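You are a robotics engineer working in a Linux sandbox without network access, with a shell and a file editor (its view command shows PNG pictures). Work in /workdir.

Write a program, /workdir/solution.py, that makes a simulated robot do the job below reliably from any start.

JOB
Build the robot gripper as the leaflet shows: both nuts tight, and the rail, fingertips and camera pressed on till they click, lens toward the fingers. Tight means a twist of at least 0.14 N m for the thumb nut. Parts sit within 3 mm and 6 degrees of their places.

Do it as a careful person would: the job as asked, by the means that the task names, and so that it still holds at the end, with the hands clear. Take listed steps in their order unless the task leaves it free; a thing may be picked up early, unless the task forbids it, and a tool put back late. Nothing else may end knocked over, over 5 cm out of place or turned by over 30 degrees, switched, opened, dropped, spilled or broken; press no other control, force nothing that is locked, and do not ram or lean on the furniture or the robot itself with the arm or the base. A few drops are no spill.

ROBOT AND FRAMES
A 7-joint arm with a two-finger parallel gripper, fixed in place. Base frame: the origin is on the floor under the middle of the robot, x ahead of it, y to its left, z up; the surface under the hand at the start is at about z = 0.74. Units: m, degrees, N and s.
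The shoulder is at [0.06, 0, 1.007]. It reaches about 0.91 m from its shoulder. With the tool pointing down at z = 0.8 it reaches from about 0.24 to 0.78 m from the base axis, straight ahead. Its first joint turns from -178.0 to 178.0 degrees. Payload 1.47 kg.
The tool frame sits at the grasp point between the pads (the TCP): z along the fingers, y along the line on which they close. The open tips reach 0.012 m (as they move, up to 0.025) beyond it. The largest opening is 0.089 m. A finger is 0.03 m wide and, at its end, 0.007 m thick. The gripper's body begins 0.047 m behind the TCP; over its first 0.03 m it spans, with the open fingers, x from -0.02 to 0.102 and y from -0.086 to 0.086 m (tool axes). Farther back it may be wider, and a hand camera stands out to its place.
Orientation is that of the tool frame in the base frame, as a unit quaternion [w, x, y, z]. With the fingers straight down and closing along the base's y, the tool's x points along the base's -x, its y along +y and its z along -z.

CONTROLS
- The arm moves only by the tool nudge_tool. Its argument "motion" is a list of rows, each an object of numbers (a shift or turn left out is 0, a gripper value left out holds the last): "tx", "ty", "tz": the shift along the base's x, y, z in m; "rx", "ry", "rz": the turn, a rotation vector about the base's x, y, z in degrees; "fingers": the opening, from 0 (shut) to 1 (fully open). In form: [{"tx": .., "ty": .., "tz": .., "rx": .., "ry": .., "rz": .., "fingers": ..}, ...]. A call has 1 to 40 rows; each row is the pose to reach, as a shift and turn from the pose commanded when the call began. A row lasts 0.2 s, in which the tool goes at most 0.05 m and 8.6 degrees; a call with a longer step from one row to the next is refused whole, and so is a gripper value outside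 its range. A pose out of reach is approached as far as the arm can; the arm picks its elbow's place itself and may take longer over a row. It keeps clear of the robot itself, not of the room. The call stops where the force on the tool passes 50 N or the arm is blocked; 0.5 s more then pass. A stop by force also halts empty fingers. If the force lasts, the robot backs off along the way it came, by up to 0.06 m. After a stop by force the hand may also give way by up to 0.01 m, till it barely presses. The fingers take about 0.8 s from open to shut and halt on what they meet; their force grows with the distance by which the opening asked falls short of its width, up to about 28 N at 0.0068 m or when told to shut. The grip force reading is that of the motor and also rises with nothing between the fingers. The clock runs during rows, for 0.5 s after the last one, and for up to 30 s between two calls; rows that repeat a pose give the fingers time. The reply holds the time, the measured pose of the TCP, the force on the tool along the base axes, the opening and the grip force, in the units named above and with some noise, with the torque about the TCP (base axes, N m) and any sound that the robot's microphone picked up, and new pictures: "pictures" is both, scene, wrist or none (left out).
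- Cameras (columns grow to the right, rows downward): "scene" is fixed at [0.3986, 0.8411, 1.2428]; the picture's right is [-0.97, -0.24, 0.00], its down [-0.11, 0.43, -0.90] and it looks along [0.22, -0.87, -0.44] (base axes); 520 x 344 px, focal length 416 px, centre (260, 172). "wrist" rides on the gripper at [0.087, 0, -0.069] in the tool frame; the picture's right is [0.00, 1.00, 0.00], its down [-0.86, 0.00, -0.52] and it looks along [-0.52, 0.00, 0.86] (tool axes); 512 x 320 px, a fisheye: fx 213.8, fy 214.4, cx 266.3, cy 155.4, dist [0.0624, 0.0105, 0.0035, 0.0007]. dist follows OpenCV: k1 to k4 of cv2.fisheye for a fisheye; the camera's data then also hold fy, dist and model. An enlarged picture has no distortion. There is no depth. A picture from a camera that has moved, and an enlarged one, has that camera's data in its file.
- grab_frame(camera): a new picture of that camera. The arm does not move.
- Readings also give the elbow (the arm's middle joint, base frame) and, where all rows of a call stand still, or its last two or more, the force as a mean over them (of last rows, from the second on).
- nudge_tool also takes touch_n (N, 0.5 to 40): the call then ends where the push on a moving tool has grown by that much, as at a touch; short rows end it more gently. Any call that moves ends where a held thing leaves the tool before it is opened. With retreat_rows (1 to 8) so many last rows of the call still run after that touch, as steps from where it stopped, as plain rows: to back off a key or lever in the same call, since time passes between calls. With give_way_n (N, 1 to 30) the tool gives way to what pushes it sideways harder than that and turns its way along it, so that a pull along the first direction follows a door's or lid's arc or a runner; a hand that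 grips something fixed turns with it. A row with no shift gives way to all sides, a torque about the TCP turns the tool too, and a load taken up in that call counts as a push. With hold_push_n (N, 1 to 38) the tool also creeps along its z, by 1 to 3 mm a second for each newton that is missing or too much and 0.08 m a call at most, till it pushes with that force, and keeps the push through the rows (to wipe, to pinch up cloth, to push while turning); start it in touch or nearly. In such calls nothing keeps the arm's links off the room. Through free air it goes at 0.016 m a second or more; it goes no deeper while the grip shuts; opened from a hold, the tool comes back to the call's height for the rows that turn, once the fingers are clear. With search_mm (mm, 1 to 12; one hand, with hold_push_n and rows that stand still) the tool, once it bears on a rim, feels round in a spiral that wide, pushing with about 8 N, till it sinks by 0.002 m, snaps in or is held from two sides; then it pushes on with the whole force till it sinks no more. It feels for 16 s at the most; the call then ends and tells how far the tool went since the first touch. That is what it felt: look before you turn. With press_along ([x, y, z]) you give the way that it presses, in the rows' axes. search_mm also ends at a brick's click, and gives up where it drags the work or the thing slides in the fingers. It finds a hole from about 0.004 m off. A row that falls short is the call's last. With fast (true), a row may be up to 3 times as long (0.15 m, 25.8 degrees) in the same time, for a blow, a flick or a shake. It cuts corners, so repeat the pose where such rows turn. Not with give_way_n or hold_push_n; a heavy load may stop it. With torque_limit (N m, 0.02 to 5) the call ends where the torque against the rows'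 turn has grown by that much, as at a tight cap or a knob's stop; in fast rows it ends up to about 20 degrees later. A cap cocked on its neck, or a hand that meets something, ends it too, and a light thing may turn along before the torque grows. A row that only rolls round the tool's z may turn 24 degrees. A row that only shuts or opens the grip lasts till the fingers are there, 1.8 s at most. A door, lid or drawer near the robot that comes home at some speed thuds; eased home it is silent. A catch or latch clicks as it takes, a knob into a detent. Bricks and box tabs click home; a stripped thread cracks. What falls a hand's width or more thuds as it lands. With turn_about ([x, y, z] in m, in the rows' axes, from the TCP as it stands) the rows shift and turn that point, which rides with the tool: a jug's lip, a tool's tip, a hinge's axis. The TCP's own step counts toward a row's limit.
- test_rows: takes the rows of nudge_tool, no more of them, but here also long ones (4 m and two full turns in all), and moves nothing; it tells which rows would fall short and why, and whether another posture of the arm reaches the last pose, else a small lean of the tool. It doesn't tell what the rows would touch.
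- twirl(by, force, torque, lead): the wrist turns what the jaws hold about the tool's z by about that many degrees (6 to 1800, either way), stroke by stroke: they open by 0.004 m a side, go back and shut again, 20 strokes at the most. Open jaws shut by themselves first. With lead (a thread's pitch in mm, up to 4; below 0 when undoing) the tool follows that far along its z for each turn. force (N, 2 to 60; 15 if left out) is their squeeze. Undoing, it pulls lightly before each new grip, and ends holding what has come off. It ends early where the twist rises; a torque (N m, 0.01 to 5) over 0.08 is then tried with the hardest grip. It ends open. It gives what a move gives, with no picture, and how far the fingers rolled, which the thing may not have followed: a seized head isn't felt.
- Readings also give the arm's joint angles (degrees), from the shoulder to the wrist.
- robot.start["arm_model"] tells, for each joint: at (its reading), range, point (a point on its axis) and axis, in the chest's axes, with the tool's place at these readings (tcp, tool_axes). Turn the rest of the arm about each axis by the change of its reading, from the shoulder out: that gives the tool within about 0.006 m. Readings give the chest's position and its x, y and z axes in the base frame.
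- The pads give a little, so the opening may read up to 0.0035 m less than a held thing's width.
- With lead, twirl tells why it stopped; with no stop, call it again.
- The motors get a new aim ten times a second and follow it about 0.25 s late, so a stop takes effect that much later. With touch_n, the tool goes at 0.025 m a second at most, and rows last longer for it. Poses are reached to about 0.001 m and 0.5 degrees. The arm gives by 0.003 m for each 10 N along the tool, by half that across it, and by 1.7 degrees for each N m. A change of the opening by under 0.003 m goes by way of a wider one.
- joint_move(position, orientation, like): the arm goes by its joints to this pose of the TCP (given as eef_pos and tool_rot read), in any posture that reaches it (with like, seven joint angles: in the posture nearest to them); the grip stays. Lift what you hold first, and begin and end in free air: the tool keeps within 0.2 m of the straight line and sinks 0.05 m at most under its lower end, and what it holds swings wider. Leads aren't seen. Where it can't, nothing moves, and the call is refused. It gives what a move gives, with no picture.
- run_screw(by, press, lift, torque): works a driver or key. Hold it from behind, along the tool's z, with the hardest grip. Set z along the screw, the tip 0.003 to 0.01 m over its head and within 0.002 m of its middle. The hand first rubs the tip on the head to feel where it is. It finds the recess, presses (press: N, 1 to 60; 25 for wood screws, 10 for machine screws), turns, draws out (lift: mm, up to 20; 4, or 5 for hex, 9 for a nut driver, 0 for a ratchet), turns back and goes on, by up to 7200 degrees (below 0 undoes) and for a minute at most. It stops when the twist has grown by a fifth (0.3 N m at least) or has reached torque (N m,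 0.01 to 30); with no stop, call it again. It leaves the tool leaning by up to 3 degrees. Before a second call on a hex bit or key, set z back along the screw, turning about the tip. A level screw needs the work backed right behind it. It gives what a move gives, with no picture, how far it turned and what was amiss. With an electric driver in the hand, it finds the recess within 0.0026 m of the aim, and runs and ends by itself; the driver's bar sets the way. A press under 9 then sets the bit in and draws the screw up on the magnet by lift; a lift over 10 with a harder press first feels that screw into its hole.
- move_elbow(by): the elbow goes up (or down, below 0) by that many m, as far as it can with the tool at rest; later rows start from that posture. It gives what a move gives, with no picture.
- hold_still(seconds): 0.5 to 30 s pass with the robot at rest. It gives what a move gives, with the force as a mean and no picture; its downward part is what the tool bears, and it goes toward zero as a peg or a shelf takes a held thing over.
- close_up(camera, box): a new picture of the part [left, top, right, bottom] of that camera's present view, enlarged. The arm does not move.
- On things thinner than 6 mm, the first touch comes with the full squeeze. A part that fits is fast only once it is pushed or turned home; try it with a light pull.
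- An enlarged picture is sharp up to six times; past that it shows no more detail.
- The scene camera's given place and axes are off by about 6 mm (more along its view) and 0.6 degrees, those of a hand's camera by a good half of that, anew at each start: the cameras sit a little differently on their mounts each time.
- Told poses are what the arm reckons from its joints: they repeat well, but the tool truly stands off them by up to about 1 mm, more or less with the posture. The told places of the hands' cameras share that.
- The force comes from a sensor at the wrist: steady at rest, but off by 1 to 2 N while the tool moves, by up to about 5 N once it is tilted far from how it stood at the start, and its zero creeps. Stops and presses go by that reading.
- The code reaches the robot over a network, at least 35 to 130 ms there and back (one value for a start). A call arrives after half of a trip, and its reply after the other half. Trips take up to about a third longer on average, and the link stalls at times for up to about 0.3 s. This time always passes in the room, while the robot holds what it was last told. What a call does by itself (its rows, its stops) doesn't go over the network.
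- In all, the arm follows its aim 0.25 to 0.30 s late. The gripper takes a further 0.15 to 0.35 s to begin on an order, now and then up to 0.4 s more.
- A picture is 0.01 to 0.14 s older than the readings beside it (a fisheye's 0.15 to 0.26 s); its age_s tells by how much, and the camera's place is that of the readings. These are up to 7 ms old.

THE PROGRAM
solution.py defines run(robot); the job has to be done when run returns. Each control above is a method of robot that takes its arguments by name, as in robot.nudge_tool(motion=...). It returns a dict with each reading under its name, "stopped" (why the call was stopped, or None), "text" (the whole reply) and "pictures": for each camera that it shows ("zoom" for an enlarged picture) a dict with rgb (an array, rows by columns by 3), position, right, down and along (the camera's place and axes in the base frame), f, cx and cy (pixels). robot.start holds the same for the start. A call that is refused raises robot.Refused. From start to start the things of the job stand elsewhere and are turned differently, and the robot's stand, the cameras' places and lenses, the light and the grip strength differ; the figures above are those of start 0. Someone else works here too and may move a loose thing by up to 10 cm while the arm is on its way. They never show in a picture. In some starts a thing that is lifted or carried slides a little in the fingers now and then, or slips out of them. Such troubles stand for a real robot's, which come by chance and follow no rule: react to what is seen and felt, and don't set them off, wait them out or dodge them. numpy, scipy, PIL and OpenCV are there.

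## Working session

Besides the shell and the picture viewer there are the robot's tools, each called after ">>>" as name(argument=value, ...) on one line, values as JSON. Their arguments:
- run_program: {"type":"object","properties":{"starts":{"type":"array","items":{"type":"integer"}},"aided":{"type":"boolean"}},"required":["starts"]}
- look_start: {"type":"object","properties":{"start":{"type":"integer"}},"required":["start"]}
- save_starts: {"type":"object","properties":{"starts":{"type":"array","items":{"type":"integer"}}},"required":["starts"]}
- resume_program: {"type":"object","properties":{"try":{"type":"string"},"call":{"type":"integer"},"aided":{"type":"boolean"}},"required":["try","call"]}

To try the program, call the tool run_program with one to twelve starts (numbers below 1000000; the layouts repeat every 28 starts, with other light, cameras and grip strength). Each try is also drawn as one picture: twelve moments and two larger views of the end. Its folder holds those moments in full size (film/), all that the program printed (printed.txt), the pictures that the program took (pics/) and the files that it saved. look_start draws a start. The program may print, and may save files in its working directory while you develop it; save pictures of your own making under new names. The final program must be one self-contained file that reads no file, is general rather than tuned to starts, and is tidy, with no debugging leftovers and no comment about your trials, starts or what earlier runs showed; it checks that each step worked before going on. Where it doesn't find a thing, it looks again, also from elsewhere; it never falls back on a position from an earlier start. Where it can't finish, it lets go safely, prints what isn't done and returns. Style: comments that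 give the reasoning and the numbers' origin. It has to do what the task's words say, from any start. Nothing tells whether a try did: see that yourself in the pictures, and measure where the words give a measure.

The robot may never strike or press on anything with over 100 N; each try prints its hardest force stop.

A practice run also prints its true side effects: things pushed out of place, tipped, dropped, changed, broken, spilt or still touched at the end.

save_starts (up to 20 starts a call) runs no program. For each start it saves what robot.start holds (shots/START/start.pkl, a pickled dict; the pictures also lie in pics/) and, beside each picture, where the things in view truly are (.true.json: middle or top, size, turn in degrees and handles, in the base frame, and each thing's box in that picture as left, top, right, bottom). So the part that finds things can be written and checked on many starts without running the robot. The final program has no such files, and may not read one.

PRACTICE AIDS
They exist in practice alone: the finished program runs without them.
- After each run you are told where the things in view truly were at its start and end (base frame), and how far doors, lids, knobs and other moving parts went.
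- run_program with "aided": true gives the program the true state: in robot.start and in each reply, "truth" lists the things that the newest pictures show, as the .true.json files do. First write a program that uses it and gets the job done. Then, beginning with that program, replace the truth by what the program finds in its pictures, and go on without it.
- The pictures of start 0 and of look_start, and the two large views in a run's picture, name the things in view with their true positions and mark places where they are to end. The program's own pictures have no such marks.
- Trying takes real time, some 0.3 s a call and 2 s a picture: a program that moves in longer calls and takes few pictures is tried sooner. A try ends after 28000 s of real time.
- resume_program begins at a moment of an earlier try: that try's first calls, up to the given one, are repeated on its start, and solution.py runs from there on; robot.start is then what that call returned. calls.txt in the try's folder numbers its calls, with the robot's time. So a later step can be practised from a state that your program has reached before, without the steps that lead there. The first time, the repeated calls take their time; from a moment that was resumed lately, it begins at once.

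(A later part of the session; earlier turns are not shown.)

```bash
cd /workdir && cat src/k_plan.py src/m_work.py src/l_steps.py
```

```text
# ---------------------------------------------------------------------------
# Planning a part's way to its seat: at once, or set down for a better hold
# ---------------------------------------------------------------------------

# What it costs to set a part down and take it anew, in the units of the grasps' costs.
REGRASP = 3.0

# The post and the finger barely stand, so they are stood against the foot's side. These are their poses before a
# wall that runs along x, with the side to which they would fall turned to it.
BRACED = {POST: at(y=-6), FINGER: at(y=-7, yaw=-90)}

# The tool's pose and opening at the part, the part's pose in the tool frame, and the width held. The part goes to a
# stop on the table, where brace may point to a wall; or else to its seat, where it arrives in the like turn twin.
Move = collections.namedtuple('Move', 'cost thing tool opening hold width stop brace twin')
# The shut fingers' pose behind a part, and the pull that brings it nearer.
Drag = collections.namedtuple('Drag', 'cost thing tool pull')


def move_of(cost, thing, here, grasp, stop=None, brace=None, twin=None):
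    return Move(cost, thing, here.tool(grasp), here.opening(grasp), inverse(here.grasps.tools[grasp]),
                here.grasps.widths[grasp], stop, brace, twin)


def is_braced(kind, rest):
    return kind in BRACED and rest[2, 2] > 0.999


def stop_costs(kind):
    """The cost of setting a part down in each of its rests; one that topples easily costs more."""
    return np.array([REGRASP + (1 if is_braced(kind, rest) else (10 / kind.steadiness(rest[:3, :3])) ** 2)
                     for rest in kind.rests])


def onward_costs(kind, seated):
    """For each rest and each grasp: what the way on to the seat costs once the part is lifted from that rest."""
    lying, own = np.array(lying_ways_of(kind)), grasps_of(kind).costs
    onward = np.tile(seated, (len(lying), 1))
    for _ in range(3):
        through = lying + (stop_costs(kind) + (own + lying + onward).min(1))[:, None]
        onward = np.array([np.minimum(seated, np.delete(through, k, 0).min(0)) for k in range(len(lying))])
    return onward


def free_spots(scene, relief, thing):
    """Bare places for a part, well within reach: roomy ones near its way to the foot first."""
    cells = scene.cells[scene.open_cells() & (scene.table.inside(scene.cells) > thing.kind.radius + 0.03)]
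    grid, step = relief.maps[8]
    room = cv2.distanceTransform((grid < TABLE_Z + MM).astype(np.uint8), cv2.DIST_L2, 5) * step * MM
    room = room[tuple(((cells[:, :2] - relief.CORNER) / (step * MM)).astype(int).T)] - thing.kind.radius
    radius = np.linalg.norm((cells - SHOULDER)[:, :2], axis=1)
    way = sum(np.linalg.norm((cells - other.middle)[:, :2], axis=1) for other in (thing, *scene.of(FOOT)))
    cost = way + 12 * np.maximum(0, 0.05 - room) + 5 * np.maximum(0, np.abs(radius - 0.46) - 0.08)
    spots = []
    for k in np.argsort(cost):
        if room[k] > 0.004 and 0.28 < radius[k] < 0.68 and all(math.dist(cells[k], p) > 0.07 for p in spots + scene.blocked):
            spots.append(cells[k])
    return spots


def stops(kind, rest, spots, foot, relief):
    """Ways to set a part down in a rest, the cheapest first: a further cost, the pose, and the way to its brace."""
    if is_braced(kind, rest) and foot:
        for (yaw, half), x in itertools.product(((0, 55), (90, 84.9), (-90, 84.9), (180, 55)), (0, 20, -20, 40, -40)):
            wall = foot.pose @ at(yaw=yaw) @ at(x, -half)
            T, brace = wall @ BRACED[kind], wall[:3, 1]
            # The part must have room there, and to come in from the front.
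            points = apply(T, kind.points)
            if min(relief.above(points - 0.004 * brace, 1), relief.above(points - 0.018 * brace, 8)) > -0.001:
                yield 0, T, brace
    upright = sum(np.allclose(rest[2, :3], (rest @ twin)[2, :3], atol=0.01) for twin in kind.twins)
    for count, spot in enumerate(spots):
        for yaw in np.arange(0, 360 / upright, 30) + heading(spot - SHOULDER):
            yield 0.25 * count + 30 * is_braced(kind, rest), pose(turn('z', yaw), spot) @ rest, None


def staged_moves(scene, relief, thing, here, seated, foot):
    """Moves that set the part down where it can be taken for its seat, or at least nearer to that."""
    kind, own = thing.kind, here.grasps.costs
    lying, onward = np.array(lying_ways_of(kind)), onward_costs(kind, seated)
    if thing.staged:
        # It lies well within reach already, so to lay it down the same way again must lead straight to its seat.
        onward[np.argmax([max((rest @ twin)[2, :3] @ thing.pose[2, :3] for twin in kind.twins) for rest in kind.rests])] = seated
    hopes = (own + here.costs.min(0) + lying).min(1) + stop_costs(kind) + (own + lying + onward).min(1)
    best, spots = math.inf, free_spots(scene, relief, thing)[:14]
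    for k in np.argsort(hopes):
        useful = np.isfinite(lying[k]) & (np.isfinite(here.costs.min(0)) | np.isfinite(onward[k]))
        for extra, T, brace in stops(kind, kind.rests[k], spots, foot, relief):
            if hopes[k] + 1.5 * extra >= best:
                break
            stop, cost = Stance(kind, T, relief, only=useful), stop_costs(kind)[k] + extra
            grasps, costs = best_grasps([here, stop], limit=best - cost)
            if len(grasps):
                _, further = best_grasps([stop], onward[k], limit=best - cost - costs[0])
                if len(further):
                    best = cost + costs[0] + further[0]
                    yield move_of(best, thing, here, grasps[0], stop.place(grasps[0]), brace)


def stances_of(thing, relief, failed):
    """The ways to take a part where it is: first square to it, then ever more askew. Grasps like failed ones cost more."""
    grasps = grasps_of(thing.kind)
    for skews in ((0,), (12, -12), (24, -24)):
        here = Stance(thing.kind, thing.pose, relief, skews=skews)
        for tool in failed:
            like = ((grasps.tools[:, :3, :3] * tool[:3, :3]).sum((1, 2)) > 2.9)
            here.costs += 2.0 * (like & (np.linalg.norm(grasps.tools[:, :3, 3] - tool[:3, 3], axis=1) < 0.008))
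        here.test(np.flatnonzero(np.isfinite(here.costs.min(0))))
        yield here


def can_take(thing, relief):
    return any(len(best_grasps([Stance(thing.kind, thing.pose, relief, skews=(skew,))])[0]) for skew in (0, 12, -12))


def plan_move(scene, thing, seat, lean, haste=0.0, ahead=None):
    """The next move for a part, or None. Haste makes a further stop dearer.

    With ahead, the shapes that will be built before its turn comes, the part is only moved to a stop,
    and one where it won't be in the way of the work.
    """
    kind, relief = thing.kind, scene.relief(thing)
    later = Relief(scene.shapes(thing) + ahead, scene.table) if ahead else relief
    there = Stance(kind, seat, later, lean)
    there.test(np.flatnonzero(np.isfinite(there.costs.min(0))))
    for here in stances_of(thing, relief, scene.failed[kind]):
        grasps, costs = best_grasps([here, there]) if ahead is None and not here.skews.any() else ([], [])
        moves = [move_of(cost - haste, thing, here, grasp, twin=inverse(seat) @ there.place(grasp))
                 for grasp, cost in zip(grasps, costs)]
        least = (here.grasps.costs + here.costs.min(0)).min() + (there.grasps.costs + there.costs.min(0)).min()
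        if not moves or moves[0].cost > least + REGRASP:
            moves += staged_moves(scene, later, thing, here, there.costs.min(0), ahead is None and scene.of(FOOT)[0])
        if moves:
            return min(moves, key=lambda move: move.cost)
    return None


def plan_drag(scene, thing):
    """A pull that brings a part 25 mm or more nearer, with the shut fingers behind it or in its hole; or None."""
    kind, relief = thing.kind, scene.relief(thing)
    weight, body = apply(thing.pose, kind.weight_at), apply(thing.pose, kind.points[::3])
    fingers = box_points([np.add(box, [(-2, 2)] * 3) for box in hand_boxes(0)[0]], 3)
    corner, radius = np.array([-0.016, 0, tip_reach(0)]), math.dist(weight[:2], SHOULDER[:2])
    marks, drags = np.arange(0, 0.16, 0.003)[:, None], []
    for veer, facing, lean in itertools.product(range(-60, 61, 15), (0, 0.5, 1), (0, 15, 30, 38, 46, 54)):
        outward = heading(weight - SHOULDER)
        pull = -turn('z', outward + veer)[:, 0]
        rot = turn('z', outward + facing * veer) @ turn('y', -lean) @ DOWN
        first = pose(rot, np.r_[weight[:2], TABLE_Z + 0.0025] - rot @ corner)
        for back in marks[:, 0]:
            tool = shifted(first, -back * pull)
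            if not kind.occupies(apply(inverse(thing.pose) @ tool, fingers)).any():
                break
        tools = np.array([shifted(tool, way) for way in marks * pull])
        free = np.isfinite(strain(tools)) & (relief.spare(tools, 0, 0) > MM)
        free &= relief.above(body + (marks * pull)[:, None], 8) > -0.002
        if free[0]:
            length = marks[np.argmin(np.r_[free, False]) - 1, 0]
            # With the tool upright the arm reaches 0.72 m from its shoulder; to 0.66 m is near enough.
            gain = radius - max(0.66, math.dist((weight + length * pull)[:2], SHOULDER[:2]))
            if gain > 0.025:
                length = min(length, 0.015 + (radius - 0.66) / math.cos(math.radians(veer)))
                drags.append(Drag(strain(tool[None])[0] + abs(veer) / 60 - 60 * gain, thing, tool, length * pull))
    return min(drags, key=lambda drag: drag.cost, default=None)


def plan_rest(scene, thing):
    """A place on the table for a part as it is held now: in one of its rests, or else just as it hangs."""
    kind, relief = thing.kind, scene.relief(thing)
    width, found = round(thing.width, 3), []
    rests = [(rest @ twin, cost + (rest is not kind.usual) + 30 * is_braced(kind, rest))
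             for rest, cost in zip(kind.rests, stop_costs(kind)) for twin in kind.twins[:4]
             if lean_of(rest @ twin @ inverse(thing.hold)) < MOST_LEAN + 5]
    rests.append((kind.resting(DOWN @ thing.hold[:3, :3]), 25))
    for (count, spot), (rest, cost) in itertools.product(enumerate(free_spots(scene, relief, thing)[:10]), rests):
        places = np.array([pose(turn('z', yaw), spot) @ rest for yaw in range(0, 360, 30)])
        tools = places @ inverse(thing.hold)
        # After a slide the fingers may reach lower than the part, which then has to fall the rest of the way.
        falls = np.maximum(0, -relief.spare(tools, width, width + PLAY))
        found += zip(strain(tools) + cost + 0.2 * count + 1000 * falls, places)
    cost, place = min(found, key=lambda f: f[0], default=(np.inf, None))
    if cost == np.inf:
        raise Trouble(f'there is no place to set the {kind.name} down')
    return place


# ---------------------------------------------------------------------------
# Taking parts and setting them down
# ---------------------------------------------------------------------------

class Handler:
    """Moves single parts about the table."""

    def __init__(self, robot):
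        self.arm = Arm(robot)
        self.scene = Scene(self.arm, robot.start['pictures'])

    def approach(self, thing, tool, gap):
        """Hover, see where the part truly is, and bring the fingers to it. Returns the tool's pose aimed at."""
        arm, planned = self.arm, thing.pose
        self.scene.travel(tool @ at(z=-HOVER), gap)
        self.scene.locate(thing)
        if apart(thing.kind, planned, thing.pose) > 0.005 or angle_between(planned, thing.pose) > 6:
            raise Surprise(f'the {thing.kind.name} lies otherwise than it seemed')
        tool = thing.pose @ inverse(planned) @ tool
        arm.creep([tool @ at(z=-40), tool], 4, 4)
        if math.dist(arm.tool[:3, 3], tool[:3, 3]) > 0.002:
            self.back_out(gap)
            raise Trouble(f'the fingers stopped short of the {thing.kind.name}')
        return tool

    def back_out(self, gap):
        self.arm.grip(gap)
        self.arm.follow([self.arm.tool @ at(z=-35)], pace=0.5)

    def take(self, move):
        arm, thing = self.arm, move.thing
        tool = self.approach(thing, move.tool, move.opening)
        arm.grip(0)
        # The pads give, so the gap may read up to 3.5 mm less than the width.
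        if not -0.004 < arm.gap - move.width < 0.002:
            self.back_out(move.opening)
            raise Trouble(f'the fingers did not close on the {thing.kind.name}')
        # The pads centre the part and square it up; within their plane it stays as it lay.
        off = inverse(arm.tool) @ tool
        thing.hold = pose(turn('y', math.degrees(rotvec(off[:3, :3])[1])), off[:3, 3] * (1, 0, 1)) @ move.hold
        thing.width, self.scene.held = arm.gap, thing
        # What stands in a slot or socket comes out straight up, and slowly.
        sunk = -self.scene.relief().above(thing.corners, 1)
        if sunk > 0.003 and arm.creep([shifted(arm.tool, (min(sunk, 0.03) + 0.003) * UP)], 15):
            self.scene.check_hold()
            self.let_go()
            raise Trouble(f'the {thing.kind.name} is stuck')
        self.scene.check_hold()

    def held_corners(self):
        held = self.scene.held
        return apply(self.arm.tool @ held.hold, held.kind.corners)

    def measure_hold(self, view):
        """See how the part sits in the fingers.

        One picture tells its distance only to 1 or 2 mm, so its depth in the fingers is left as the arm found it,
        unless the edges show a slide. An upright hand takes a part truly to 0.5 mm, so there only a slide counts
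        that shows across the line of sight.
        """
        arm, thing = self.arm, self.scene.held
        others = self.scene.around(thing)
        frame, group = arm.tool @ at(z=tip_reach(arm.gap) / MM - 8), [(thing.kind, thing.pose)]
        firm = fit([view], group, frame, (1, 0.2, 0.1, 0.2, 0.6, 0.3), (3, *FINE), others)
        slid = wide_fit([view], group, frame, (3, 0.2, 3, 0.4, 6, 0.6), others)
        differ = np.linalg.norm(apply(firm.motion, thing.corners) - apply(slid.motion, thing.corners), axis=1).mean()
        margin = -0.01 if differ > 1.8 * MM and slid.borne > 45 else 0.1
        across = np.cross(apply(slid.motion, thing.corners) - thing.corners, unit(thing.corners - view.eye))
        shown = lean_of(arm.tool) > 15 or np.linalg.norm(across, axis=1).mean() > MM
        result = slid if shown and slid.share > firm.share + margin else firm
        if max(firm.share, slid.share) < SEEN:
            raise Trouble(f'the {thing.kind.name} does not sit in the fingers as it should')
        thing.hold = inverse(arm.tool) @ result.motion @ thing.pose

    def let_go(self):
        thing = self.scene.held
        thing.pose, self.scene.held = self.arm.tool @ thing.hold, None
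        self.back_out(thing.width + PLAY)

    def set_down(self, place, brace=None, look=True):
        """Put the held part on the table. One that is to be braced comes down 5 mm short and is slid to its wall."""
        scene, arm, thing = self.scene, self.arm, self.scene.held
        short = np.zeros(3) if brace is None else 0.005 * brace
        place = shifted(place, -short)
        tool, width = place @ inverse(thing.hold), round(thing.width, 3)
        scene.travel(raised(tool, 14 - min(0, scene.relief().spare(tool[None], width, width)[0]) / MM))
        if look:
            self.measure_hold(arm.look(self.held_corners(), 130))
            tool = place @ inverse(thing.hold)
        if not arm.creep([pose(tool[:3, :3], (*tool[:2, 3], arm.aim[2])), raised(tool, 3)], 3, 2):
            arm.creep([raised(tool, -8)], 2, 0.6)
        scene.check_hold()
        if look and arm.tool[2, 3] - tool[2, 3] > 0.006:
            scene.blocked.append(np.r_[place[:2, 3], TABLE_Z])
            raise Trouble(f'the {thing.kind.name} met something where it was to be set down')
        if brace is not None:
            arm.creep([raised(arm.tool, 1), raised(shifted(arm.tool, 1.7 * short), 1)], 2, 0.5)
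            arm.creep([raised(arm.tool, -5)], 2, 0.5)
        self.let_go()
        thing.pose, thing.doubt, thing.staged = shifted(place, short), LEVEL if brace is None else PROPPED, True
        if not look:
            scene.lose(thing)

    def put_aside(self):
        """Free the hand after some trouble. If the part's hold is in doubt, it is set down by touch and sought anew."""
        scene = self.scene
        try:
            self.set_down(plan_rest(scene, scene.held))
        except Trouble as trouble:
            print(f'While setting a part down: {trouble}.')
            if scene.held:
                self.set_down(plan_rest(scene, scene.held), look=False)

    def drag(self, drag):
        arm, thing = self.arm, drag.thing
        tool = self.approach(thing, drag.tool, 0)
        arm.creep([shifted(tool, drag.pull)], 10, 4)
        thing.pose = shifted(thing.pose, arm.tool[:3, 3] - tool[:3, 3])
        self.scene.lose(thing)
        clear = shifted(arm.tool, -0.003 * unit(drag.pull))
        arm.follow([clear, clear @ at(z=-40), raised(clear @ at(z=-40), 50)], pace=0.4)


# ---------------------------------------------------------------------------
# The leaflet's steps
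# ---------------------------------------------------------------------------

# Each part has its seat on a host (mm) and goes in by depth (mm); the hand may lean so far (degrees) there.
Step = collections.namedtuple('Step', 'name kind host seat depth lean')
# A link joins one of the crank's pins to a slider's; with the slider at x = 61 mm they are 46 mm apart, as its holes are.
CRANK_PIN, SLIDER_PIN = np.array([0, 18, 10]) * MM, np.array([-16, 8, 10]) * MM
STEPS = [
    Step('housing', HOUSING, 'foot', at(z=16), 16, 10),
    Step('first nut', NUT, 'foot', at(62, 0, 22), 10, 0),
    Step('second nut', NUT, 'foot', at(-62, 0, 22), 10, 0),
    Step('servo', SERVO, 'housing', at(z=6), 30, 10),
    Step('rail', RAIL, 'servo', at(z=30), 10, 10),
    Step('crank', CRANK, 'servo', at(z=40), 14, 10),
    Step('first slider', SLIDER, 'rail', at(60.7, 0, 10), 6, 10),
    Step('second slider', SLIDER, 'rail', at(-60.7, 0, 10, 180), 6, 10),
    Step('first link', LINK, 'first slider', None, 11, 10),
    Step('second link', LINK, 'second slider', None, 11, 10),
    Step('first finger', FINGER, 'first slider', at(10, 0, 10), 18, 50),
    Step('second finger', FINGER, 'second slider', at(10, 0, 10), 18, 50),
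    Step('first fingertip', FINGERTIP, 'first finger', at(-13, 0, 66), 18, 10),
    Step('second fingertip', FINGERTIP, 'second finger', at(-13, 0, 66), 18, 10),
    Step('post', POST, 'housing', at(0, 44, 6), 18, 50),
    Step('camera', CAMERA, 'post', at(0, 14, 82), 12, 10)]
STEP_NAMED = {step.name: step for step in STEPS}
CLICKING = (RAIL, FINGERTIP, CAMERA)

# How a seated part can be off its seat, with 0.3 to 0.6 mm of clearance: along x and y (mm), tilted, turned (degrees).
SLACK = {FOOT: (0.3, 0.3, 0.01, 0.15), HOUSING: (0.3, 0.3, 0.01, 0.2), NUT: (0.3, 0.3, 0.1, 0.01),
         SERVO: (0.3, 0.3, 0.2, 0.7), RAIL: (0.4, 0.4, 0.02, 0.7), CRANK: (0.3, 0.3, 0.05, 2),
         SLIDER: (1.5, 0.4, 0.05, 0.7), LINK: (0.7, 0.5, 0.1, 1), FINGER: (0.5, 0.3, 0.8, 1),
         FINGERTIP: (0.5, 0.5, 0.7, 1.5), POST: (0.2, 0.2, 1, 1), CAMERA: (0.7, 0.7, 1, 1.5)}


def link_pins(step, poses):
    """The two pins for a link: of the crank's two, the one on the same side as the slider's."""
    slider = apply(poses[step.host], SLIDER_PIN)
    return min(apply(poses['crank'], [CRANK_PIN * (1, s, 1) for s in SIDES]), key=lambda p: math.dist(p, slider)), slider


def hosts_of(name):
    """The names of the parts that a step's part sits on."""
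    step = STEP_NAMED.get(name)
    return [step.host, *['crank'] * (step.kind is LINK)] if step else []


def bearers_of(name):
    """The name itself and those of all the parts beneath it."""
    return {name}.union(*map(bearers_of, hosts_of(name)))


def seat_of(step, poses):
    """Where a step's part belongs, given the poses of the parts before it by their steps' names."""
    if step.kind is LINK:
        a, b = link_pins(step, poses)
        return pose(turn('z', heading(b - a)), (a + b) / 2)
    return poses[step.host] @ step.seat
```

```bash
cd /workdir && cat src/o_build.py src/n_work.py
```

```text
# ---------------------------------------------------------------------------
# Building
# ---------------------------------------------------------------------------

# The nuts must take 0.14 N m; the rest is for what the wrist's sensor and side loads add.
TWIST = 0.2
# A nut sinks 8 mm in 6.5 turns.
PITCH = 1.25
# Places to try round the one that a picture gives: in mm along the line of sight, where it errs most, and across it.
PECKS = [(0, 0), (0, 0), (0.7, 0), (-0.7, 0), (0, 0.5), (0, -0.5), (1.4, 0), (-1.4, 0), (0, 0)]
# The moves, regrasps included, after which a step is given up.
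PATIENCE = 16


class Builder(Inspector):
    """Puts the parts in, step by step."""

    def line_up(self, step, twin):
        """Bring the held part just over its seat. Returns the tool's pose that has it seated."""
        scene, arm, thing = self.scene, self.arm, self.scene.held
        for _ in range(3):
            self.view_seat(step)
            tool = self.seat(step) @ twin @ inverse(thing.hold)
            width = round(thing.width, 3)
            if strain(tool[None])[0] == np.inf or scene.relief().spare(tool[None], width, width + PLAY)[0] < -0.3 * MM:
                raise Trouble(f'as the {thing.kind.name} is held, the hand has no room at its seat')
            if step.kind is NUT and (lean_of(tool) > 2 or np.linalg.norm(thing.hold[:2, 3]) > 0.0015):
                raise Trouble('the nut is held off the axis that it is to turn about')
            far = math.dist(arm.tool[:2, 3], tool[:2, 3]) > 0.003 or angle_between(arm.tool, tool) > 3
            arm.follow([raised(tool, step.depth + 9)] + [raised(tool, step.depth + 5)] * (not far), pace=0.3)
            scene.check_hold()
            if not far:
                return tool
        raise Trouble(f'the {thing.kind.name} will not line up with its seat')

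    def lower(self, tool, touch, pace):
        """Go down to the pose that has the held part seated, or to a touch. Returns the height that is left."""
        self.arm.creep([raised(tool, -4)], touch, pace)
        self.scene.check_hold()
        return self.arm.tool[2, 3] - tool[2, 3]

    def peck(self, step, tool):
        """Find a finger's way into its socket by light touches; a spiral's push would lever the rail off its catch.

        A leaning hand knows the peg's distance to a few millimetres only. But once the peg stands on the rim
        its height is known, and a picture then shows just where it is.
        """
        scene, arm, thing = self.scene, self.arm, self.scene.held
        for along, across in PECKS:
            height = self.lower(tool, 3, 0.9)
            if height < 0.55 * step.depth * MM:
                if height > 0.003:
                    self.lower(tool, 5, 0.6)
                return True
            view, seat = self.view_seat(step), self.seat(step)
            others, held = scene.around(), thing.pose
            held = fit([view], [(FINGER_PEG, held)], held, (1.5, 1.5, 1.5, 0.01, 0.01, 0.01), FINE, others).motion @ held
            end = view.onto(view.project(held[:3, 3]), seat[2, 3] + step.depth * MM)
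            aside = turn('z', heading(end - view.eye)) @ (along, across, 0) * MM
            tool = shifted(seat @ inverse(pose(held[:3, :3], end)) @ arm.tool, aside)
            arm.follow([raised(arm.tool, 3), raised(tool, step.depth + 3)], pace=0.1)
        return False

    def insert(self, step, twin, reach):
        """Lower the held part into its seat, feeling for it up to reach (mm) aside. True if it is home."""
        scene, arm = self.scene, self.arm
        tool, heard = self.line_up(step, twin), len(arm.sounds)
        if step.kind is FINGER:
            return self.peck(step, tool)
        # A nut goes 2 mm over the stud's end and meets the thread 5.7 mm above its seat.
        tool, depth = (raised(tool, 5.7), 3.5) if step.kind is NUT else (tool, step.depth)
        # With the hand upright, the arm finds a seat's height to about 1 mm.
        if self.lower(tool, 4, 1.25) > min(2.5, 0.4 * depth) * MM and 'snap' not in arm.sounds[heard:]:
            arm.feel(12 if step.kind in CLICKING else 9, reach)
            scene.check_hold()
        if step.kind in CLICKING:
            # A press far out on the rail levers it off its catch from about 20 N on, so it grows by steps.
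            for push in (8, 12, 16, 20):
                if 'snap' not in arm.sounds[heard:] and arm.tool[2, 3] - tool[2, 3] < 0.006:
                    arm.creep([raised(arm.tool, -12)], push, 0.6)
            return 'snap' in arm.sounds[heard:]
        if abs(arm.tool[2, 3] - tool[2, 3]) > min(4.5, 0.4 * depth) * MM:
            return False
        if step.kind is SLIDER:
            # It drops into the channel anywhere along the rail, but its link needs it within 1 mm.
            along = self.seat(step)[:3, 0]
            off = (tool[:3, 3] - arm.tool[:3, 3]) @ along
            if abs(off) > 0.6 * MM:
                arm.creep([raised(shifted(arm.tool, off * along), 0.3)], 3, 0.6)
        return True

    def withdraw(self, step):
        """Lift the held part till it is clear of its seat. After a press the arm first has to give up its lead."""
        arm = self.arm
        for _ in range(4):
            lift = self.seat(step)[2, 3] + (step.depth + 9) * MM - self.held_corners()[:, 2].min()
            if lift > 0.002:
                arm.creep([shifted(arm.tool, lift * UP)], 20)
                self.scene.check_hold()

    def put_in(self, step, twin):
        thing = self.scene.held
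        self.scene.travel(raised(self.seat(step) @ twin @ inverse(thing.hold), step.depth + 9))
        for reach in (3, 4, 5):
            if self.insert(step, twin, reach):
                return
            self.withdraw(step)
        raise Trouble(f'the {thing.kind.name} does not go in')

    def screw(self, step):
        """Run the nut that stands on its stud down and tighten it."""
        scene, arm, nut = self.scene, self.arm, self.scene.held
        nut.pose, scene.held = arm.tool @ nut.hold, None
        for _ in range(7):
            bound = 'twist' in str(arm.call('twirl', by=1800, force=20, torque=TWIST, lead=PITCH)['stopped'])
            view, seat = self.view_seat(step), self.seat(step)
            start = shifted(seat, max(0, (arm.tool @ nut.hold)[2, 3] - seat[2, 3]) * UP)
            result = wide_fit([view], [(NUT, start)], start, (0.2, 0.2, 3, 0.1, 0.1, 0.01), scene.around(nut))
            if result.share < SEEN or arm.gap < nut.width:
                scene.lose(nut)
                break
            nut.pose = result.motion @ start
            height = nut.pose[2, 3] - seat[2, 3]
            if bound and height < 0.0015:
                return self.back_out(nut.width + PLAY)
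            if bound:
                # A nut that binds before it is down sits cocked on the thread, and rights itself when turned back.
                arm.call('twirl', by=-360, force=20, lead=-PITCH)
            # The fingers follow the thread blindly, so they are put back in their place on the nut.
            arm.creep([pose(arm.tool[:3, :3], seat[:3, 3] + (height + abs(nut.hold[2, 3])) * UP)], 3, 1)
        self.back_out(nut.width + PLAY)
        raise Trouble('the nut does not come tight')

    def carry_out(self, step, move):
        """Make a planned move. After trouble that the grasp may be to blame for, the next grasp is another one."""
        thing = move.thing
        on_stud = step.kind is NUT and self.sits(thing, step)
        try:
            self.take(move)
            if move.stop is not None:
                return self.set_down(move.stop, move.brace)
            if not on_stud:
                self.put_in(step, move.twin)
        except Surprise:
            raise
        except Trouble:
            self.scene.failed[thing.kind].append(inverse(move.hold))
            raise
        if step.kind is NUT:
            self.screw(step)
        else:
            self.let_go()
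        self.add(thing, step)
        if step.kind is not NUT:
            self.inspect([step.name], from_here=True)

    def early_move(self, thing):
        """A move to a stop for a part whose turn has not come, or None."""
        step = [step for step in STEPS if step.kind is thing.kind][-1]
        return plan_move(self.scene, thing, self.seat(step), step.lean, ahead=self.ahead(step))

    def ahead(self, step):
        """The shapes still to be built before this step."""
        poses = self.poses()
        earlier = itertools.takewhile(lambda other: other is not step, STEPS)
        return [(other.kind, poses[other.name]) for other in earlier if other.name not in self.built]

    def make_way(self, step, thing):
        """For a part that can't be taken: drag it nearer, or move what keeps the hand from it, or clear a lane."""
        scene = self.scene
        drag = plan_drag(scene, thing)
        if drag:
            return self.drag(drag)
        lane = thing.middle + 0.06 * unit((SHOULDER - thing.middle) * (1, 1, 0))
        near = sorted((other for other in scene.loose() if other is not thing and math.dist(other.middle, lane) < 0.22),
                      key=lambda other: np.linalg.norm(other.corners - lane, axis=1).min())[:5]
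        for other in [other for other in near if can_take(thing, scene.relief(thing, other))] + near:
            move = self.early_move(other)
            if move:
                return self.carry_out(step, move)
        raise Trouble(f'there is no way to take the {thing.kind.name}')

    def fetch_early(self):
        """Move a part that the growing work would put out of reach. True if there was one."""
        scene = self.scene
        for step in STEPS[5:]:
            for thing in scene.loose(step.kind):
                fixed = [shape for shape in scene.shapes(thing) if not shape[0].grips]
                if not can_take(thing, Relief(fixed + self.ahead(step), scene.table)):
                    move = self.early_move(thing)
                    if move:
                        self.carry_out(step, move)
                    else:
                        self.make_way(step, thing)
                    return True
        return False

    def advance(self, step, tries):
        """One move toward a step. Each earlier try makes one more regrasp less welcome."""
        scene, parts = self.scene, self.scene.loose(step.kind)
        if not parts:
            raise Trouble(f'no {step.kind.name} is to be found')
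        seated = [thing for thing in parts if self.sits(thing, step)]
        if seated and step.kind is not NUT:
            return self.add(seated[0], step)
        if step.kind is LINK and tries and not self.sits(self.built[step.host], STEP_NAMED[step.host]):
            self.remove(step.host)
            raise Trouble('the slider is out of its place')
        if step is STEPS[0] and tries < 6 and self.fetch_early():
            return
        moves = [plan_move(scene, thing, self.seat(step), step.lean, min(tries, 2)) for thing in seated or parts]
        if not any(moves):
            return self.make_way(step, parts[tries % len(parts)])
        self.carry_out(step, min(filter(None, moves), key=lambda move: move.cost))

    def find_missing(self, step):
        """Look for whatever was lost, and for the step's part if none is at hand."""
        scene = self.scene
        if scene.lost or not scene.of(FOOT) or (step and not scene.loose(step.kind) and not scene.held):
            scene.search()
        if not scene.of(FOOT):
            raise Trouble('the foot is not to be found')
        if 'foot' not in self.built:
            foot = self.built['foot'] = scene.of(FOOT)[0]
            # The foot is the same both ways round. With the post on the far side, the arm needn't reach over it.
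            foot.pose = foot.pose @ at(yaw=180 * (foot.pose[:3, 1] @ (foot.middle - SHOULDER) < 0))
            foot.built = True

    def steps_left(self):
        return [step for step in STEPS if step.name not in self.built]

    def build(self):
        """Work on the first step that isn't done. After any trouble, and at the end, the whole work is looked over."""
        tries, troubled = collections.Counter(), False
        while True:
            step = next(iter(self.steps_left()), None)
            name = step.name if step else 'last look'
            if tries[name] == PATIENCE:
                return False
            try:
                self.find_missing(step)
                if self.scene.held:
                    self.put_aside()
                    self.find_missing(step)
                if troubled or not step:
                    # The nuts were felt to be tight, and the rail hides them.
                    self.inspect([name for name, thing in self.built.items() if thing.kind is not NUT])
                    troubled = False
                if not step:
                    return True
                self.advance(step, tries[name])
            except (Trouble, ValueError) as trouble:
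                print(f'At the {name}: {trouble}.')
                troubled = True
            tries[name] += 1

    def finish(self):
        """Free the hand and take it well clear of the work."""
        if self.scene.held:
            self.put_aside()
        bearing = np.clip(self.arm.numbers()[0], -45, 45)
        self.scene.travel(from_polar((bearing, 0.3, 1.05, 0, 0, 0)), FULL_GAP)


def run(robot):
    builder, checked = Builder(robot), False
    try:
        builder.scene.survey()
        checked = builder.build()
        builder.finish()
    except (Trouble, ValueError) as trouble:
        print(f'Stopped: {trouble}.')
    left = [step.name for step in builder.steps_left()]
    left += ['pressing home a catch that let go'] * (builder.open_catches() > 0) + ['the last look'] * (not checked)
    print('Not done: ' + ', '.join(left) + '.' if left else 'The gripper is built.')


# ---------------------------------------------------------------------------
# The work: where its parts are, and whether they are all still home
# ---------------------------------------------------------------------------

# The stacks that bear on a catch, from the top down: one at each end of the rail, and the camera.
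STACKS = [[f'{which} {name}' for name in ('fingertip', 'finger', 'slider')] for which in ('first', 'second')] + [['camera']]


class Inspector(Handler):
    """Keeps track of what is built."""

    def __init__(self, robot):
        super().__init__(robot)
        # The parts in their seats by their steps' names, and the catches that would not be heard to take again.
        self.built, self.given_up = {}, 0

    def poses(self):
        """Where each step's part is or will be."""
        poses = {name: thing.pose for name, thing in self.built.items()}
        for step in STEPS:
            poses.setdefault(step.name, seat_of(step, poses))
        return poses

    def seat(self, step):
        return seat_of(step, self.poses())

    def sits(self, thing, step):
        """Whether a part is in a step's seat, or a nut on its stud. A link needs its slider within 1.2 mm."""
        seat = self.seat(step)
        off = thing.middle - apply(seat, thing.kind.centre)
        return (math.hypot(*off[:2]) < (0.0012 if thing.kind is SLIDER else 0.002)
                and abs(off[2]) < (0.011 if thing.kind is NUT else 0.002)
                and min(angle_between(thing.pose @ twin, seat) for twin in thing.kind.twins) < 9)

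    def add(self, thing, step):
        thing.pose, thing.built = self.seat(step), True
        self.built[step.name] = thing

    def remove(self, name):
        thing = self.built.pop(name)
        thing.built, thing.doubt = False, TILTED
        return thing

    def measure_part(self, view, name):
        """Find a seated part within its slack, from where it was last seen or else from the middle of its seat."""
        thing = self.built[name]
        x, y, tilt, spin = SLACK[thing.kind]
        best = None
        for start in [thing.pose] + [self.seat(step) for step in STEPS if step.name == name]:
            if best is None or best.share < 0.8:
                result = fit([view], [(thing.kind, start)], start, (x, y, 0.02, tilt, tilt, spin), (2.5, *FINE),
                             self.scene.around(thing))
                if best is None or result.evidence > best.evidence + 2:
                    best, found = result, result.motion @ start
        if best.share > SEEN and best.borne > 15:
            thing.pose = found
        return best

    def measure_work(self, view, about, doubt=2):
        """Find the work as a whole, within doubt (mm), flat on the table. True if the picture bears it out."""
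        built = list(self.built.values())
        before = [(thing.kind, thing.pose) for thing in built]
        frame = pose(self.built['foot'].pose[:3, :3], about)
        result = wide_fit([view], before, frame, (doubt, doubt, 0.5, 0.01, 0.01, 0.35 * doubt), self.scene.around(*built))
        # The work's height is known better than the camera's, which may be off by 1.5 mm.
        motion = shifted(result.motion, view.level(apply(result.motion, about), about[2]))
        for thing in built:
            thing.pose = motion @ thing.pose
        # Parts that sit loosely may each have shifted by a millimetre, which spoils the fit of the whole.
        fits = [result] if result.share > 0.75 else [self.measure_part(view, name) for name in self.built]
        if sum(result.borne for result in fits) > SEEN * sum(result.expected for result in fits):
            return True
        for thing, (_, T) in zip(built, before):
            thing.pose = T
        return False

    def miss_work(self):
        """The work does not show where it should. A bare foot may have been moved by someone, and is sought anew."""
        if len(self.built) == 1:
            self.scene.lose(self.remove('foot'))
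        raise Trouble('the work is not where it was')

    def view_seat(self, step):
        """Take a picture of a seat and of what the hand holds, and measure the work and the seat's hosts in it."""
        seat = self.seat(step)
        corners = [apply(seat, step.kind.corners), *([self.held_corners()] if self.scene.held else [])]
        view = self.arm.look(np.vstack(corners), 160)
        found = self.measure_work(view, seat[:3, 3])
        if self.scene.held:
            self.measure_hold(view)
        if not found:
            self.miss_work()
        for name in hosts_of(step.name):
            self.measure_part(view, name)
        return view

    def inspect(self, names, from_here=False):
        """Look at built parts till each has been seen in its seat, or bearing one that is. The others count as lost."""
        from_here = not self.mend() and from_here
        unseen, found = set(names), False
        corners = np.vstack([self.built[name].corners for name in names])
        here = [self.arm.look(corners, 160)] if from_here else []
        # The camera stands out along the tool's x, so the fingers keep 30 mm to the other side.
        for view in itertools.chain(here, self.scene.go_round(corners, corners[:, 2].max(), -30, (60, 100, 140))):
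            if self.measure_work(view, corners.mean(0), 2 if from_here else 5):
                found = True
                for name in [name for name in self.built if name in unseen]:
                    result = self.measure_part(view, name)
                    if result.share > SEEN and result.borne > 15:
                        unseen -= bearers_of(name)
                if not unseen:
                    return
        if not found:
            self.miss_work()
        for name in unseen - {'foot'}:
            self.scene.lose(self.remove(name))
        raise Trouble('not to be seen in place: ' + ', '.join(sorted(unseen)))

    def open_catches(self):
        sounds = self.arm.sounds
        return sum(thing.kind in CLICKING for thing in self.built.values()) - sounds.count('snap') + sounds.count('pop')

    def mend(self):
        """Press home whatever has come off its catch. True if there was any.

        A rail that was levered off takes again as soon as it lies level, so light presses come first.
        """
        if self.open_catches() <= self.given_up:
            return False
        scene, arm, poses = self.scene, self.arm, self.poses()
        yaws = heading(poses['foot'][:3, 0]) + np.array([0, 180])
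        for push, stack in itertools.product((5, 8, 12), STACKS[:2 + ('camera' in self.built)]):
            name = next((name for name in stack if name in self.built), stack[-1])
            corners = apply(poses[name], STEP_NAMED[name].kind.corners)
            top = corners[corners[:, 2] > corners[:, 2].max() - 0.003].mean(0)
            tool = scene.poised(top + 0.015 * UP, 0, yaws)
            if tool is not None and self.open_catches() > self.given_up:
                scene.travel(tool, 0)
                arm.creep([raised(tool, -45)], push, 0.7)
                arm.follow([raised(tool, 10)], pace=0.3)
        self.given_up = max(0, self.open_catches())
        return True
```

```bash
cd /workdir && cat src/i_grasp.py src/h_room.py
```

```text
# ---------------------------------------------------------------------------
# Grasps: which hold serves both where a part lies and where it is to go
# ---------------------------------------------------------------------------

# The fingers stand this much wider than a part while they go round it.
PLAY = 0.009
# Leaning further than this, the wrist would come down to the things on the table.
MOST_LEAN = 56
# From this far back along the fingers (mm) the camera sees a part past the fingertips.
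HOVER = 55


def struck(boxes, points, places):
    """For each of the places, whether the boxes (mm), shifted there, hold any of the points."""
    hit = np.zeros(len(places), bool)
    for low, high in np.moveaxis(np.array(boxes) * MM, -1, 1) if len(places) else ():
        near = points[((points > low + places.min(0)) & (points < high + places.max(0))).all(1)] - places[:, None]
        hit |= ((near > low) & (near < high)).all(-1).any(-1)
    return hit


class Grasps:
    """All the ways to hold a kind: the tool's pose in the part's frame, the width held, and a cost."""

    def __init__(self, kind):
        rows = [row for grip in kind.grips for row in self.of_grip(kind, grip)]
        self.tools, self.widths, self.costs = (np.concatenate(column) for column in zip(*rows))

    @staticmethod
    def of_grip(kind, grip):
        width, face = round(grip.size[1], 4), grip.size[0] * grip.size[2]
        share = (np.arange(14) + 0.5) / 14 - 0.5
        patch = np.array([(u * grip.size[0], 0, v * grip.size[2]) for u in share for v in share])
        depth, side = np.array(list(itertools.product([*range(5, 12), *range(12, 38, 2)], (0, 6, -6, 12, -12)))).T * MM
        # The hand keeps 1 to 2 mm from the part, but for the pads' faces, which are meant to touch.
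        fingers, rest = swept_boxes(width + 3.5 * MM, min(width + PLAY, FULL_GAP))
        boxes = [np.add(box, ((-1.2, 1.2), (-1, 1), (0, 2))) for box in fingers + rest]
        points = apply(inverse(grip.frame), kind.points)
        for angle, flip in itertools.product(range(0, 360, 5), (0, 180)):
            rot = turn('y', angle) @ turn('z', flip)
            x, _, z = (patch @ rot).T
            tip = depth - np.abs(rot[:, 2]) @ (grip.size * (0.5, 0, 0.5))
            # A pad is 29 mm wide and 42 mm long, and its corners are round.
            ahead = tip[:, None] - 0.8 * MM - z
            aside = 14.5 * MM - np.abs(x - side[:, None])
            held = (ahead > 0) & (ahead < 42 * MM) & (aside > 0) & (ahead + aside > 2.5 * MM)
            area = held.mean(1) * face
            keep = np.flatnonzero(area > min(18e-6, 0.4 * face))
            places = np.c_[side, 0 * side, tip - tip_reach(width)][keep]
            tools = np.tile(grip.frame @ pose(rot), (len(keep), 1, 1))
            tools[:, :3, 3] += places @ (grip.frame[:3, :3] @ rot).T
            free = ~struck(boxes, points @ rot, places)
            middle = apply(grip.frame, held @ patch / np.maximum(1, held.sum(1))[:, None])
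            lever = np.linalg.norm(middle - kind.weight_at, axis=1)
            cost = grip.cost + 2.5 * (1 - np.minimum(1, area / min(face, 300e-6))) ** 2 + 8 * lever + 40 * np.abs(side)
            yield tools[free], np.full(free.sum(), width), (cost + 5 * depth)[keep][free]


grasps_of = functools.cache(Grasps)


def lean_of(tools):
    return np.degrees(np.arccos(np.clip(-tools[..., 2, 2], -1, 1)))


def strain(tools):
    """What these poses cost the arm; infinite where it can't take them, or can't hover behind them."""
    _, radius, _, _, _, roll = np.moveaxis(polar(tools), -1, 0)
    lean, reach = lean_of(tools), np.minimum(spare_reach(tools), spare_reach(tools @ at(z=-HOVER)) + 0.002)
    tucked = np.linalg.norm((wrist_of(tools) - SHOULDER)[..., :2], axis=-1)
    cost = (lean / 25) ** 2 + 0.02 * lean + (roll / 130) ** 4 + (roll / 250) ** 2
    cost += 40 * np.maximum(0, 0.03 - reach) + 15 * np.maximum(0, 0.22 - tucked)
    # In line with the forearm or bent up from it, the hand could turn the wrist over.
    way = toward_elbow(wrist_of(tools))
    under = unit(way[..., 2:] * way - UP)
    bend = np.hypot(np.maximum(0, (tools[:, :3, 2] * under).sum(1)), (tools[:, :3, 2] * np.cross(way, under)).sum(1))
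    cost += 10 * np.maximum(0, 0.4 - bend)
    # The last joint turns 175 degrees either way; a sideways lean uses some of that.
    return np.where((reach > 0.006) & (tucked > 0.13) & (radius > 0.2) & (np.abs(roll) < 168 - 0.5 * lean), cost, np.inf)


def upright_ways(kind, places, lean):
    """For each place of a part and each grasp, whether the hand leans no further, and sideways by 37 degrees at most."""
    ups = places[:, 2, :3] @ grasps_of(kind).tools[:, :3, :3]
    return ((np.abs(ups[..., 1]) < 0.6) & (ups[..., 2] <= 1e-3 - math.cos(math.radians(lean)))).T


def lying_ways(kind, rest):
    """The cost of each grasp of a part that lies on an empty table, wherever that is."""
    grasps = grasps_of(kind)
    costs = np.full(len(grasps.costs), np.inf)
    for place in rest @ np.array(kind.twins):
        for width in np.unique(grasps.widths):
            index = np.flatnonzero(upright_ways(kind, place[None], MOST_LEAN)[0] & (grasps.widths == width))
            tools = place @ grasps.tools[index]
            fingers, body = (box_points(boxes, 200) @ tools[:, 2, :3].T + tools[:, 2, 3]
                             for boxes in swept_boxes(width, min(width + PLAY, FULL_GAP)))
            free = (fingers.min(0) > 1.3 * MM) & (body.min(0) > 7 * MM)
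            costs[index[free]] = np.minimum(costs[index[free]], (lean_of(tools[free]) / 25) ** 2)
    return costs


lying_ways_of = functools.cache(lambda kind: [lying_ways(kind, rest) for rest in kind.rests])


class Stance:
    """What each grasp costs with the part in a given pose. Clearance is tested only when asked for."""

    def __init__(self, kind, T, relief, lean=MOST_LEAN, only=None, skews=(0,)):
        self.grasps, self.relief = grasps_of(kind), relief
        # A skewed grasp comes at the part turned about the vertical; the closing pads swing it round.
        middle = apply(T, kind.centre)
        self.places = np.array([twisted(T @ twin, np.radians([0, 0, 0, 0, 0, skew]), middle)
                                for skew in skews for twin in kind.twins])
        self.skews = np.repeat(np.abs(skews), len(kind.twins))
        self.play = PLAY + 2 * kind.radius * np.sin(np.radians(self.skews))
        ways = upright_ways(kind, self.places, lean)
        place, grasp = np.nonzero(ways if only is None else ways & only)
        self.costs = np.full(ways.shape, np.inf)
        tools = self.places[place] @ self.grasps.tools[grasp]
        # A first, cheap test: the fingertips' corners must be above the table.
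        tips = np.array([tip_reach(width) for width in np.unique(self.grasps.widths)])
        tips = tips[np.searchsorted(np.unique(self.grasps.widths), self.grasps.widths[grasp])]
        lowest = tools[:, 2, 3] + tips * tools[:, 2, 2] - 0.016 * np.abs(tools[:, 2, 0]) - self.floor(T, kind)
        keep = (lowest > 1.2 * MM) & (self.grasps.widths[grasp] + self.play[place] < FULL_GAP + 0.004)
        if keep.any():
            self.costs[place[keep], grasp[keep]] = strain(tools[keep]) + 0.1 * self.skews[place[keep]]
        self.tested = np.zeros(len(self.grasps.costs), bool)
        self.level = min(self.floor(T, kind) - TABLE_Z, 0.002)

    @staticmethod
    def floor(T, kind):
        return apply(T, kind.corners)[:, 2].min()

    def place(self, grasp):
        return self.places[self.costs[:, grasp].argmin()]

    def tool(self, grasp):
        return self.place(grasp) @ self.grasps.tools[grasp]

    def opening(self, grasp):
        return min(FULL_GAP, self.grasps.widths[grasp] + self.play[self.costs[:, grasp].argmin()])

    def test(self, index):
        """Test the hand's clearance in these grasps, at the part and where it hovers before it."""
        index = index[~self.tested[index]]
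        self.tested[index] = True
        place, grasp = np.nonzero(np.isfinite(self.costs[:, index]))
        grasp = index[grasp]
        openings = np.c_[self.grasps.widths[grasp], np.minimum(FULL_GAP, self.grasps.widths[grasp] + self.play[place])]
        for pair in np.unique(openings, axis=0):
            alike_rows = np.flatnonzero((openings == pair).all(1))
            for rows in np.array_split(alike_rows, 1 + len(alike_rows) // 300):
                tools = self.places[place[rows]] @ self.grasps.tools[grasp[rows]]
                # The relief's table is the nominal one; the part's own underside tells the true height.
                tools[:, 2, 3] -= self.level * (self.level < 0.002)
                spare = np.minimum(self.relief.spare(tools, *pair), self.relief.spare(tools @ at(z=-HOVER - 3), *pair))
                self.costs[place[rows], grasp[rows]] += np.where(spare > 0.9 * MM, 0, np.inf)


def best_grasps(stances, extra=0.0, limit=math.inf):
    """The cheapest grasp under the limit that serves in all the stances, and its cost; both as lists of one or none."""
    base = stances[0].grasps.costs + extra
    for batch in itertools.count(1):
        total = base + sum(stance.costs.min(0) for stance in stances)
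        order = np.flatnonzero(total < limit)
        order = order[np.argsort(total[order])]
        tested = np.logical_and.reduce([stance.tested[order] for stance in stances])
        if tested[:1].all():
            return order[:1], total[order[:1]]
        for stance in stances:
            stance.test(order[~tested][:min(20 * batch, 300)])


# ---------------------------------------------------------------------------
# Keeping clear of things
# ---------------------------------------------------------------------------

def box_points(boxes, spacing):
    """Points on the faces of boxes (mm), at most so far apart."""
    points = []
    for box in boxes:
        axes = [np.linspace(a, b, 1 + math.ceil((b - a) / spacing)) for a, b in box]
        grid = np.stack(np.meshgrid(*axes, indexing='ij'), -1).reshape(-1, 3)
        points.append(grid[(grid[..., None] == np.array(box)).any((1, 2))])
    return np.vstack(points) * MM


def swept_boxes(shut, wide):
    """The hand's boxes, grown to all that they pass through between two openings."""
    return [[[(min(a[0], b[0]), max(a[1], b[1])) for a, b in zip(*pair)] for pair in zip(*group)]
            for group in zip(hand_boxes(shut), hand_boxes(wide))]


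@functools.cache
def hand_points(shut, wide):
    fingers, rest = swept_boxes(shut, wide)
    return box_points(fingers, 4), box_points(rest, 15)


def toward_elbow(wrist):
    """The forearm's direction. The elbow stands above the line to the shoulder, by the triangle of the two links."""
    home = unit(SHOULDER - wrist)
    span = np.minimum(np.linalg.norm(SHOULDER - wrist, axis=1, keepdims=True), ARM_SPAN)
    cosine = np.clip((FOREARM ** 2 + span ** 2 - (ARM_SPAN - FOREARM) ** 2) / (2 * FOREARM * span), -1, 1)
    return home * cosine + unit(UP - home[:, 2:] * home) * np.sqrt(1 - cosine ** 2)


def forearm_points(tools):
    """Points along the wrist and the forearm, which are about 0.055 m thick around them.

    The wrist's bend may also hang straight below the hand's axis.
    """
    axis, wrist = tools[:, :3, 2], wrist_of(tools)
    back, way = tools[:, :3, 3] - HAND_LENGTH * axis, toward_elbow(wrist)
    hanging = back - WRIST_OFFSET * unit(UP - axis[:, 2:] * axis) * (axis[:, 2:] > -0.9)
    return np.stack([back, hanging, wrist, wrist + 0.07 * way, wrist + 0.14 * way, wrist + 0.21 * way], 1)


class Relief:
    """The height of whatever stands at each point of the table, on a grid of 1 mm.

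    What is above the relief can also leave straight upward, so one test serves a pose and the way to it.
    """
    CORNER, SHAPE = np.array([-0.2, -1.1]), (1400, 2200)

    def __init__(self, things, table):
        top = np.full(self.SHAPE, TABLE_Z, np.float32)
        for solid, T in things:
            for prism in solid.prisms:
                if prism.colour:
                    self.paint(top, prism, T)
        self.maps = {1: (cv2.dilate(top, np.ones((3, 3))), 1)}
        coarse = cv2.dilate(top, np.ones((5, 5)))[2::4, 2::4].copy()
        cells = self.CORNER + (np.moveaxis(np.indices(coarse.shape), 0, -1) + 0.5) * 4 * MM
        coarse[table.inside(cells, walls_only=True) < 0] = 2.0
        for margin in (8, 20, 56):
            brush = cv2.getStructuringElement(cv2.MORPH_ELLIPSE, (margin // 2 + 1,) * 2)
            self.maps[margin] = (cv2.dilate(coarse, brush), 4)

    def paint(self, top, prism, T):
        corners = apply(T, prism.corners())
        low = np.clip(((corners.min(0)[:2] - self.CORNER) / MM).astype(int), 0, self.SHAPE)
        high = np.clip(((corners.max(0)[:2] - self.CORNER) / MM).astype(int) + 1, 0, self.SHAPE)
        x, y = (self.CORNER[k] + (np.arange(low[k], high[k]) + 0.5) * MM for k in (0, 1))
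        ceiling, floor = np.full((len(x), len(y)), np.inf), np.full((len(x), len(y)), -np.inf)
        faces = np.vstack([np.c_[prism.normals, 0 * prism.offsets], UP, -UP]) @ prism.frame @ T[:3, :3].T
        for (a, b, c), d in zip(faces, (faces @ corners.T).max(1)):
            height = (d - a * x[:, None] - b * y) / (c if abs(c) > 1e-5 else 1e-5)
            if c > -1e-5:
                ceiling = np.minimum(ceiling, height)
            else:
                floor = np.maximum(floor, height)
        window = top[low[0]:high[0], low[1]:high[1]]
        window[...] = np.where(ceiling > floor, np.maximum(window, ceiling), window)

    def above(self, points, margin):
        """The least height of each row of points over what stands within margin (mm) of them."""
        grid, step = self.maps[margin]
        index = np.clip(((points[..., :2] - self.CORNER) / (step * MM)).astype(int), 0, np.array(grid.shape) - 1)
        return (points[..., 2] - grid[index[..., 0], index[..., 1]]).min(-1)

    def over(self, tools, points, margin):
        """The same for points that ride on the tool."""
        return self.above(points @ tools[:, :3, :3].transpose(0, 2, 1) + tools[:, None, :3, 3], margin)

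    def spare(self, tools, shut, wide):
        """How much lower the hand could be: the fingers to the millimetre, the rest with 5 mm in hand."""
        fingers, rest = hand_points(shut, wide)
        return np.minimum.reduce([self.over(tools, fingers, 1), self.over(tools, rest, 8) - 0.005,
                                  self.above(forearm_points(tools), 56) - 0.06])

    def route(self, start, goal, gap, load, margin=20):
        """A way from polar numbers to a pose, as low as is safe, since a part that slips should not fall far.

        load holds points of what is carried, in the tool frame. Where the arm can't keep the margin (mm) round
        things, it keeps a smaller one.
        """
        end = polar(goal)
        count = 3 + int(np.abs((end - start) / (1.5, 0.015, 0.03, 4, 4, 6)).max())
        share = np.linspace(0, 1, count)[:, None]
        fingers, rest = hand_points(*[round(gap, 2)] * 2)
        points, ways = np.vstack([fingers[::3], rest, load]), []
        for dip in (0, 0.06, 0.13, 0.22):
            numbers = start + (end - start) * share
            numbers[:, 1] -= np.sin(math.pi * share[:, 0]) ** 0.7 * np.clip(numbers[:, 1] - 0.32, 0, dip)
            tools = np.array([from_polar(row) for row in numbers])
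            room = np.minimum(self.over(tools, points, margin), self.above(forearm_points(tools), 56) - 0.055)
            need = 0.75 * margin * MM - room
            steps = [np.linalg.norm(B[:3, 3] - A[:3, 3]) + 0.002 * angle_between(A, B) for A, B in zip(tools, tools[1:])]
            marks = np.r_[0, np.cumsum(steps)]
            # Ramps of one in one, and a level stretch of 20 mm beyond each high place.
            ramps = np.maximum(0, np.abs(marks - marks[:, None]) - 0.02)
            tools[:, 2, 3] = (np.maximum(0, need) + tools[:, 2, 3] - ramps).max(1)
            short = max(0, 0.002 - spare_reach(tools).min())
            ways.append((tools[:, 2, 3].mean() + 0.2 * dip + 20 * short, short, tools))
        _, short, tools = min(ways, key=lambda way: way[0])
        if short < 0.008:
            return [*tools, goal]
        if margin > 8:
            return self.route(start, goal, gap, load, 8)
        raise Trouble('there is no free way for the hand')
```

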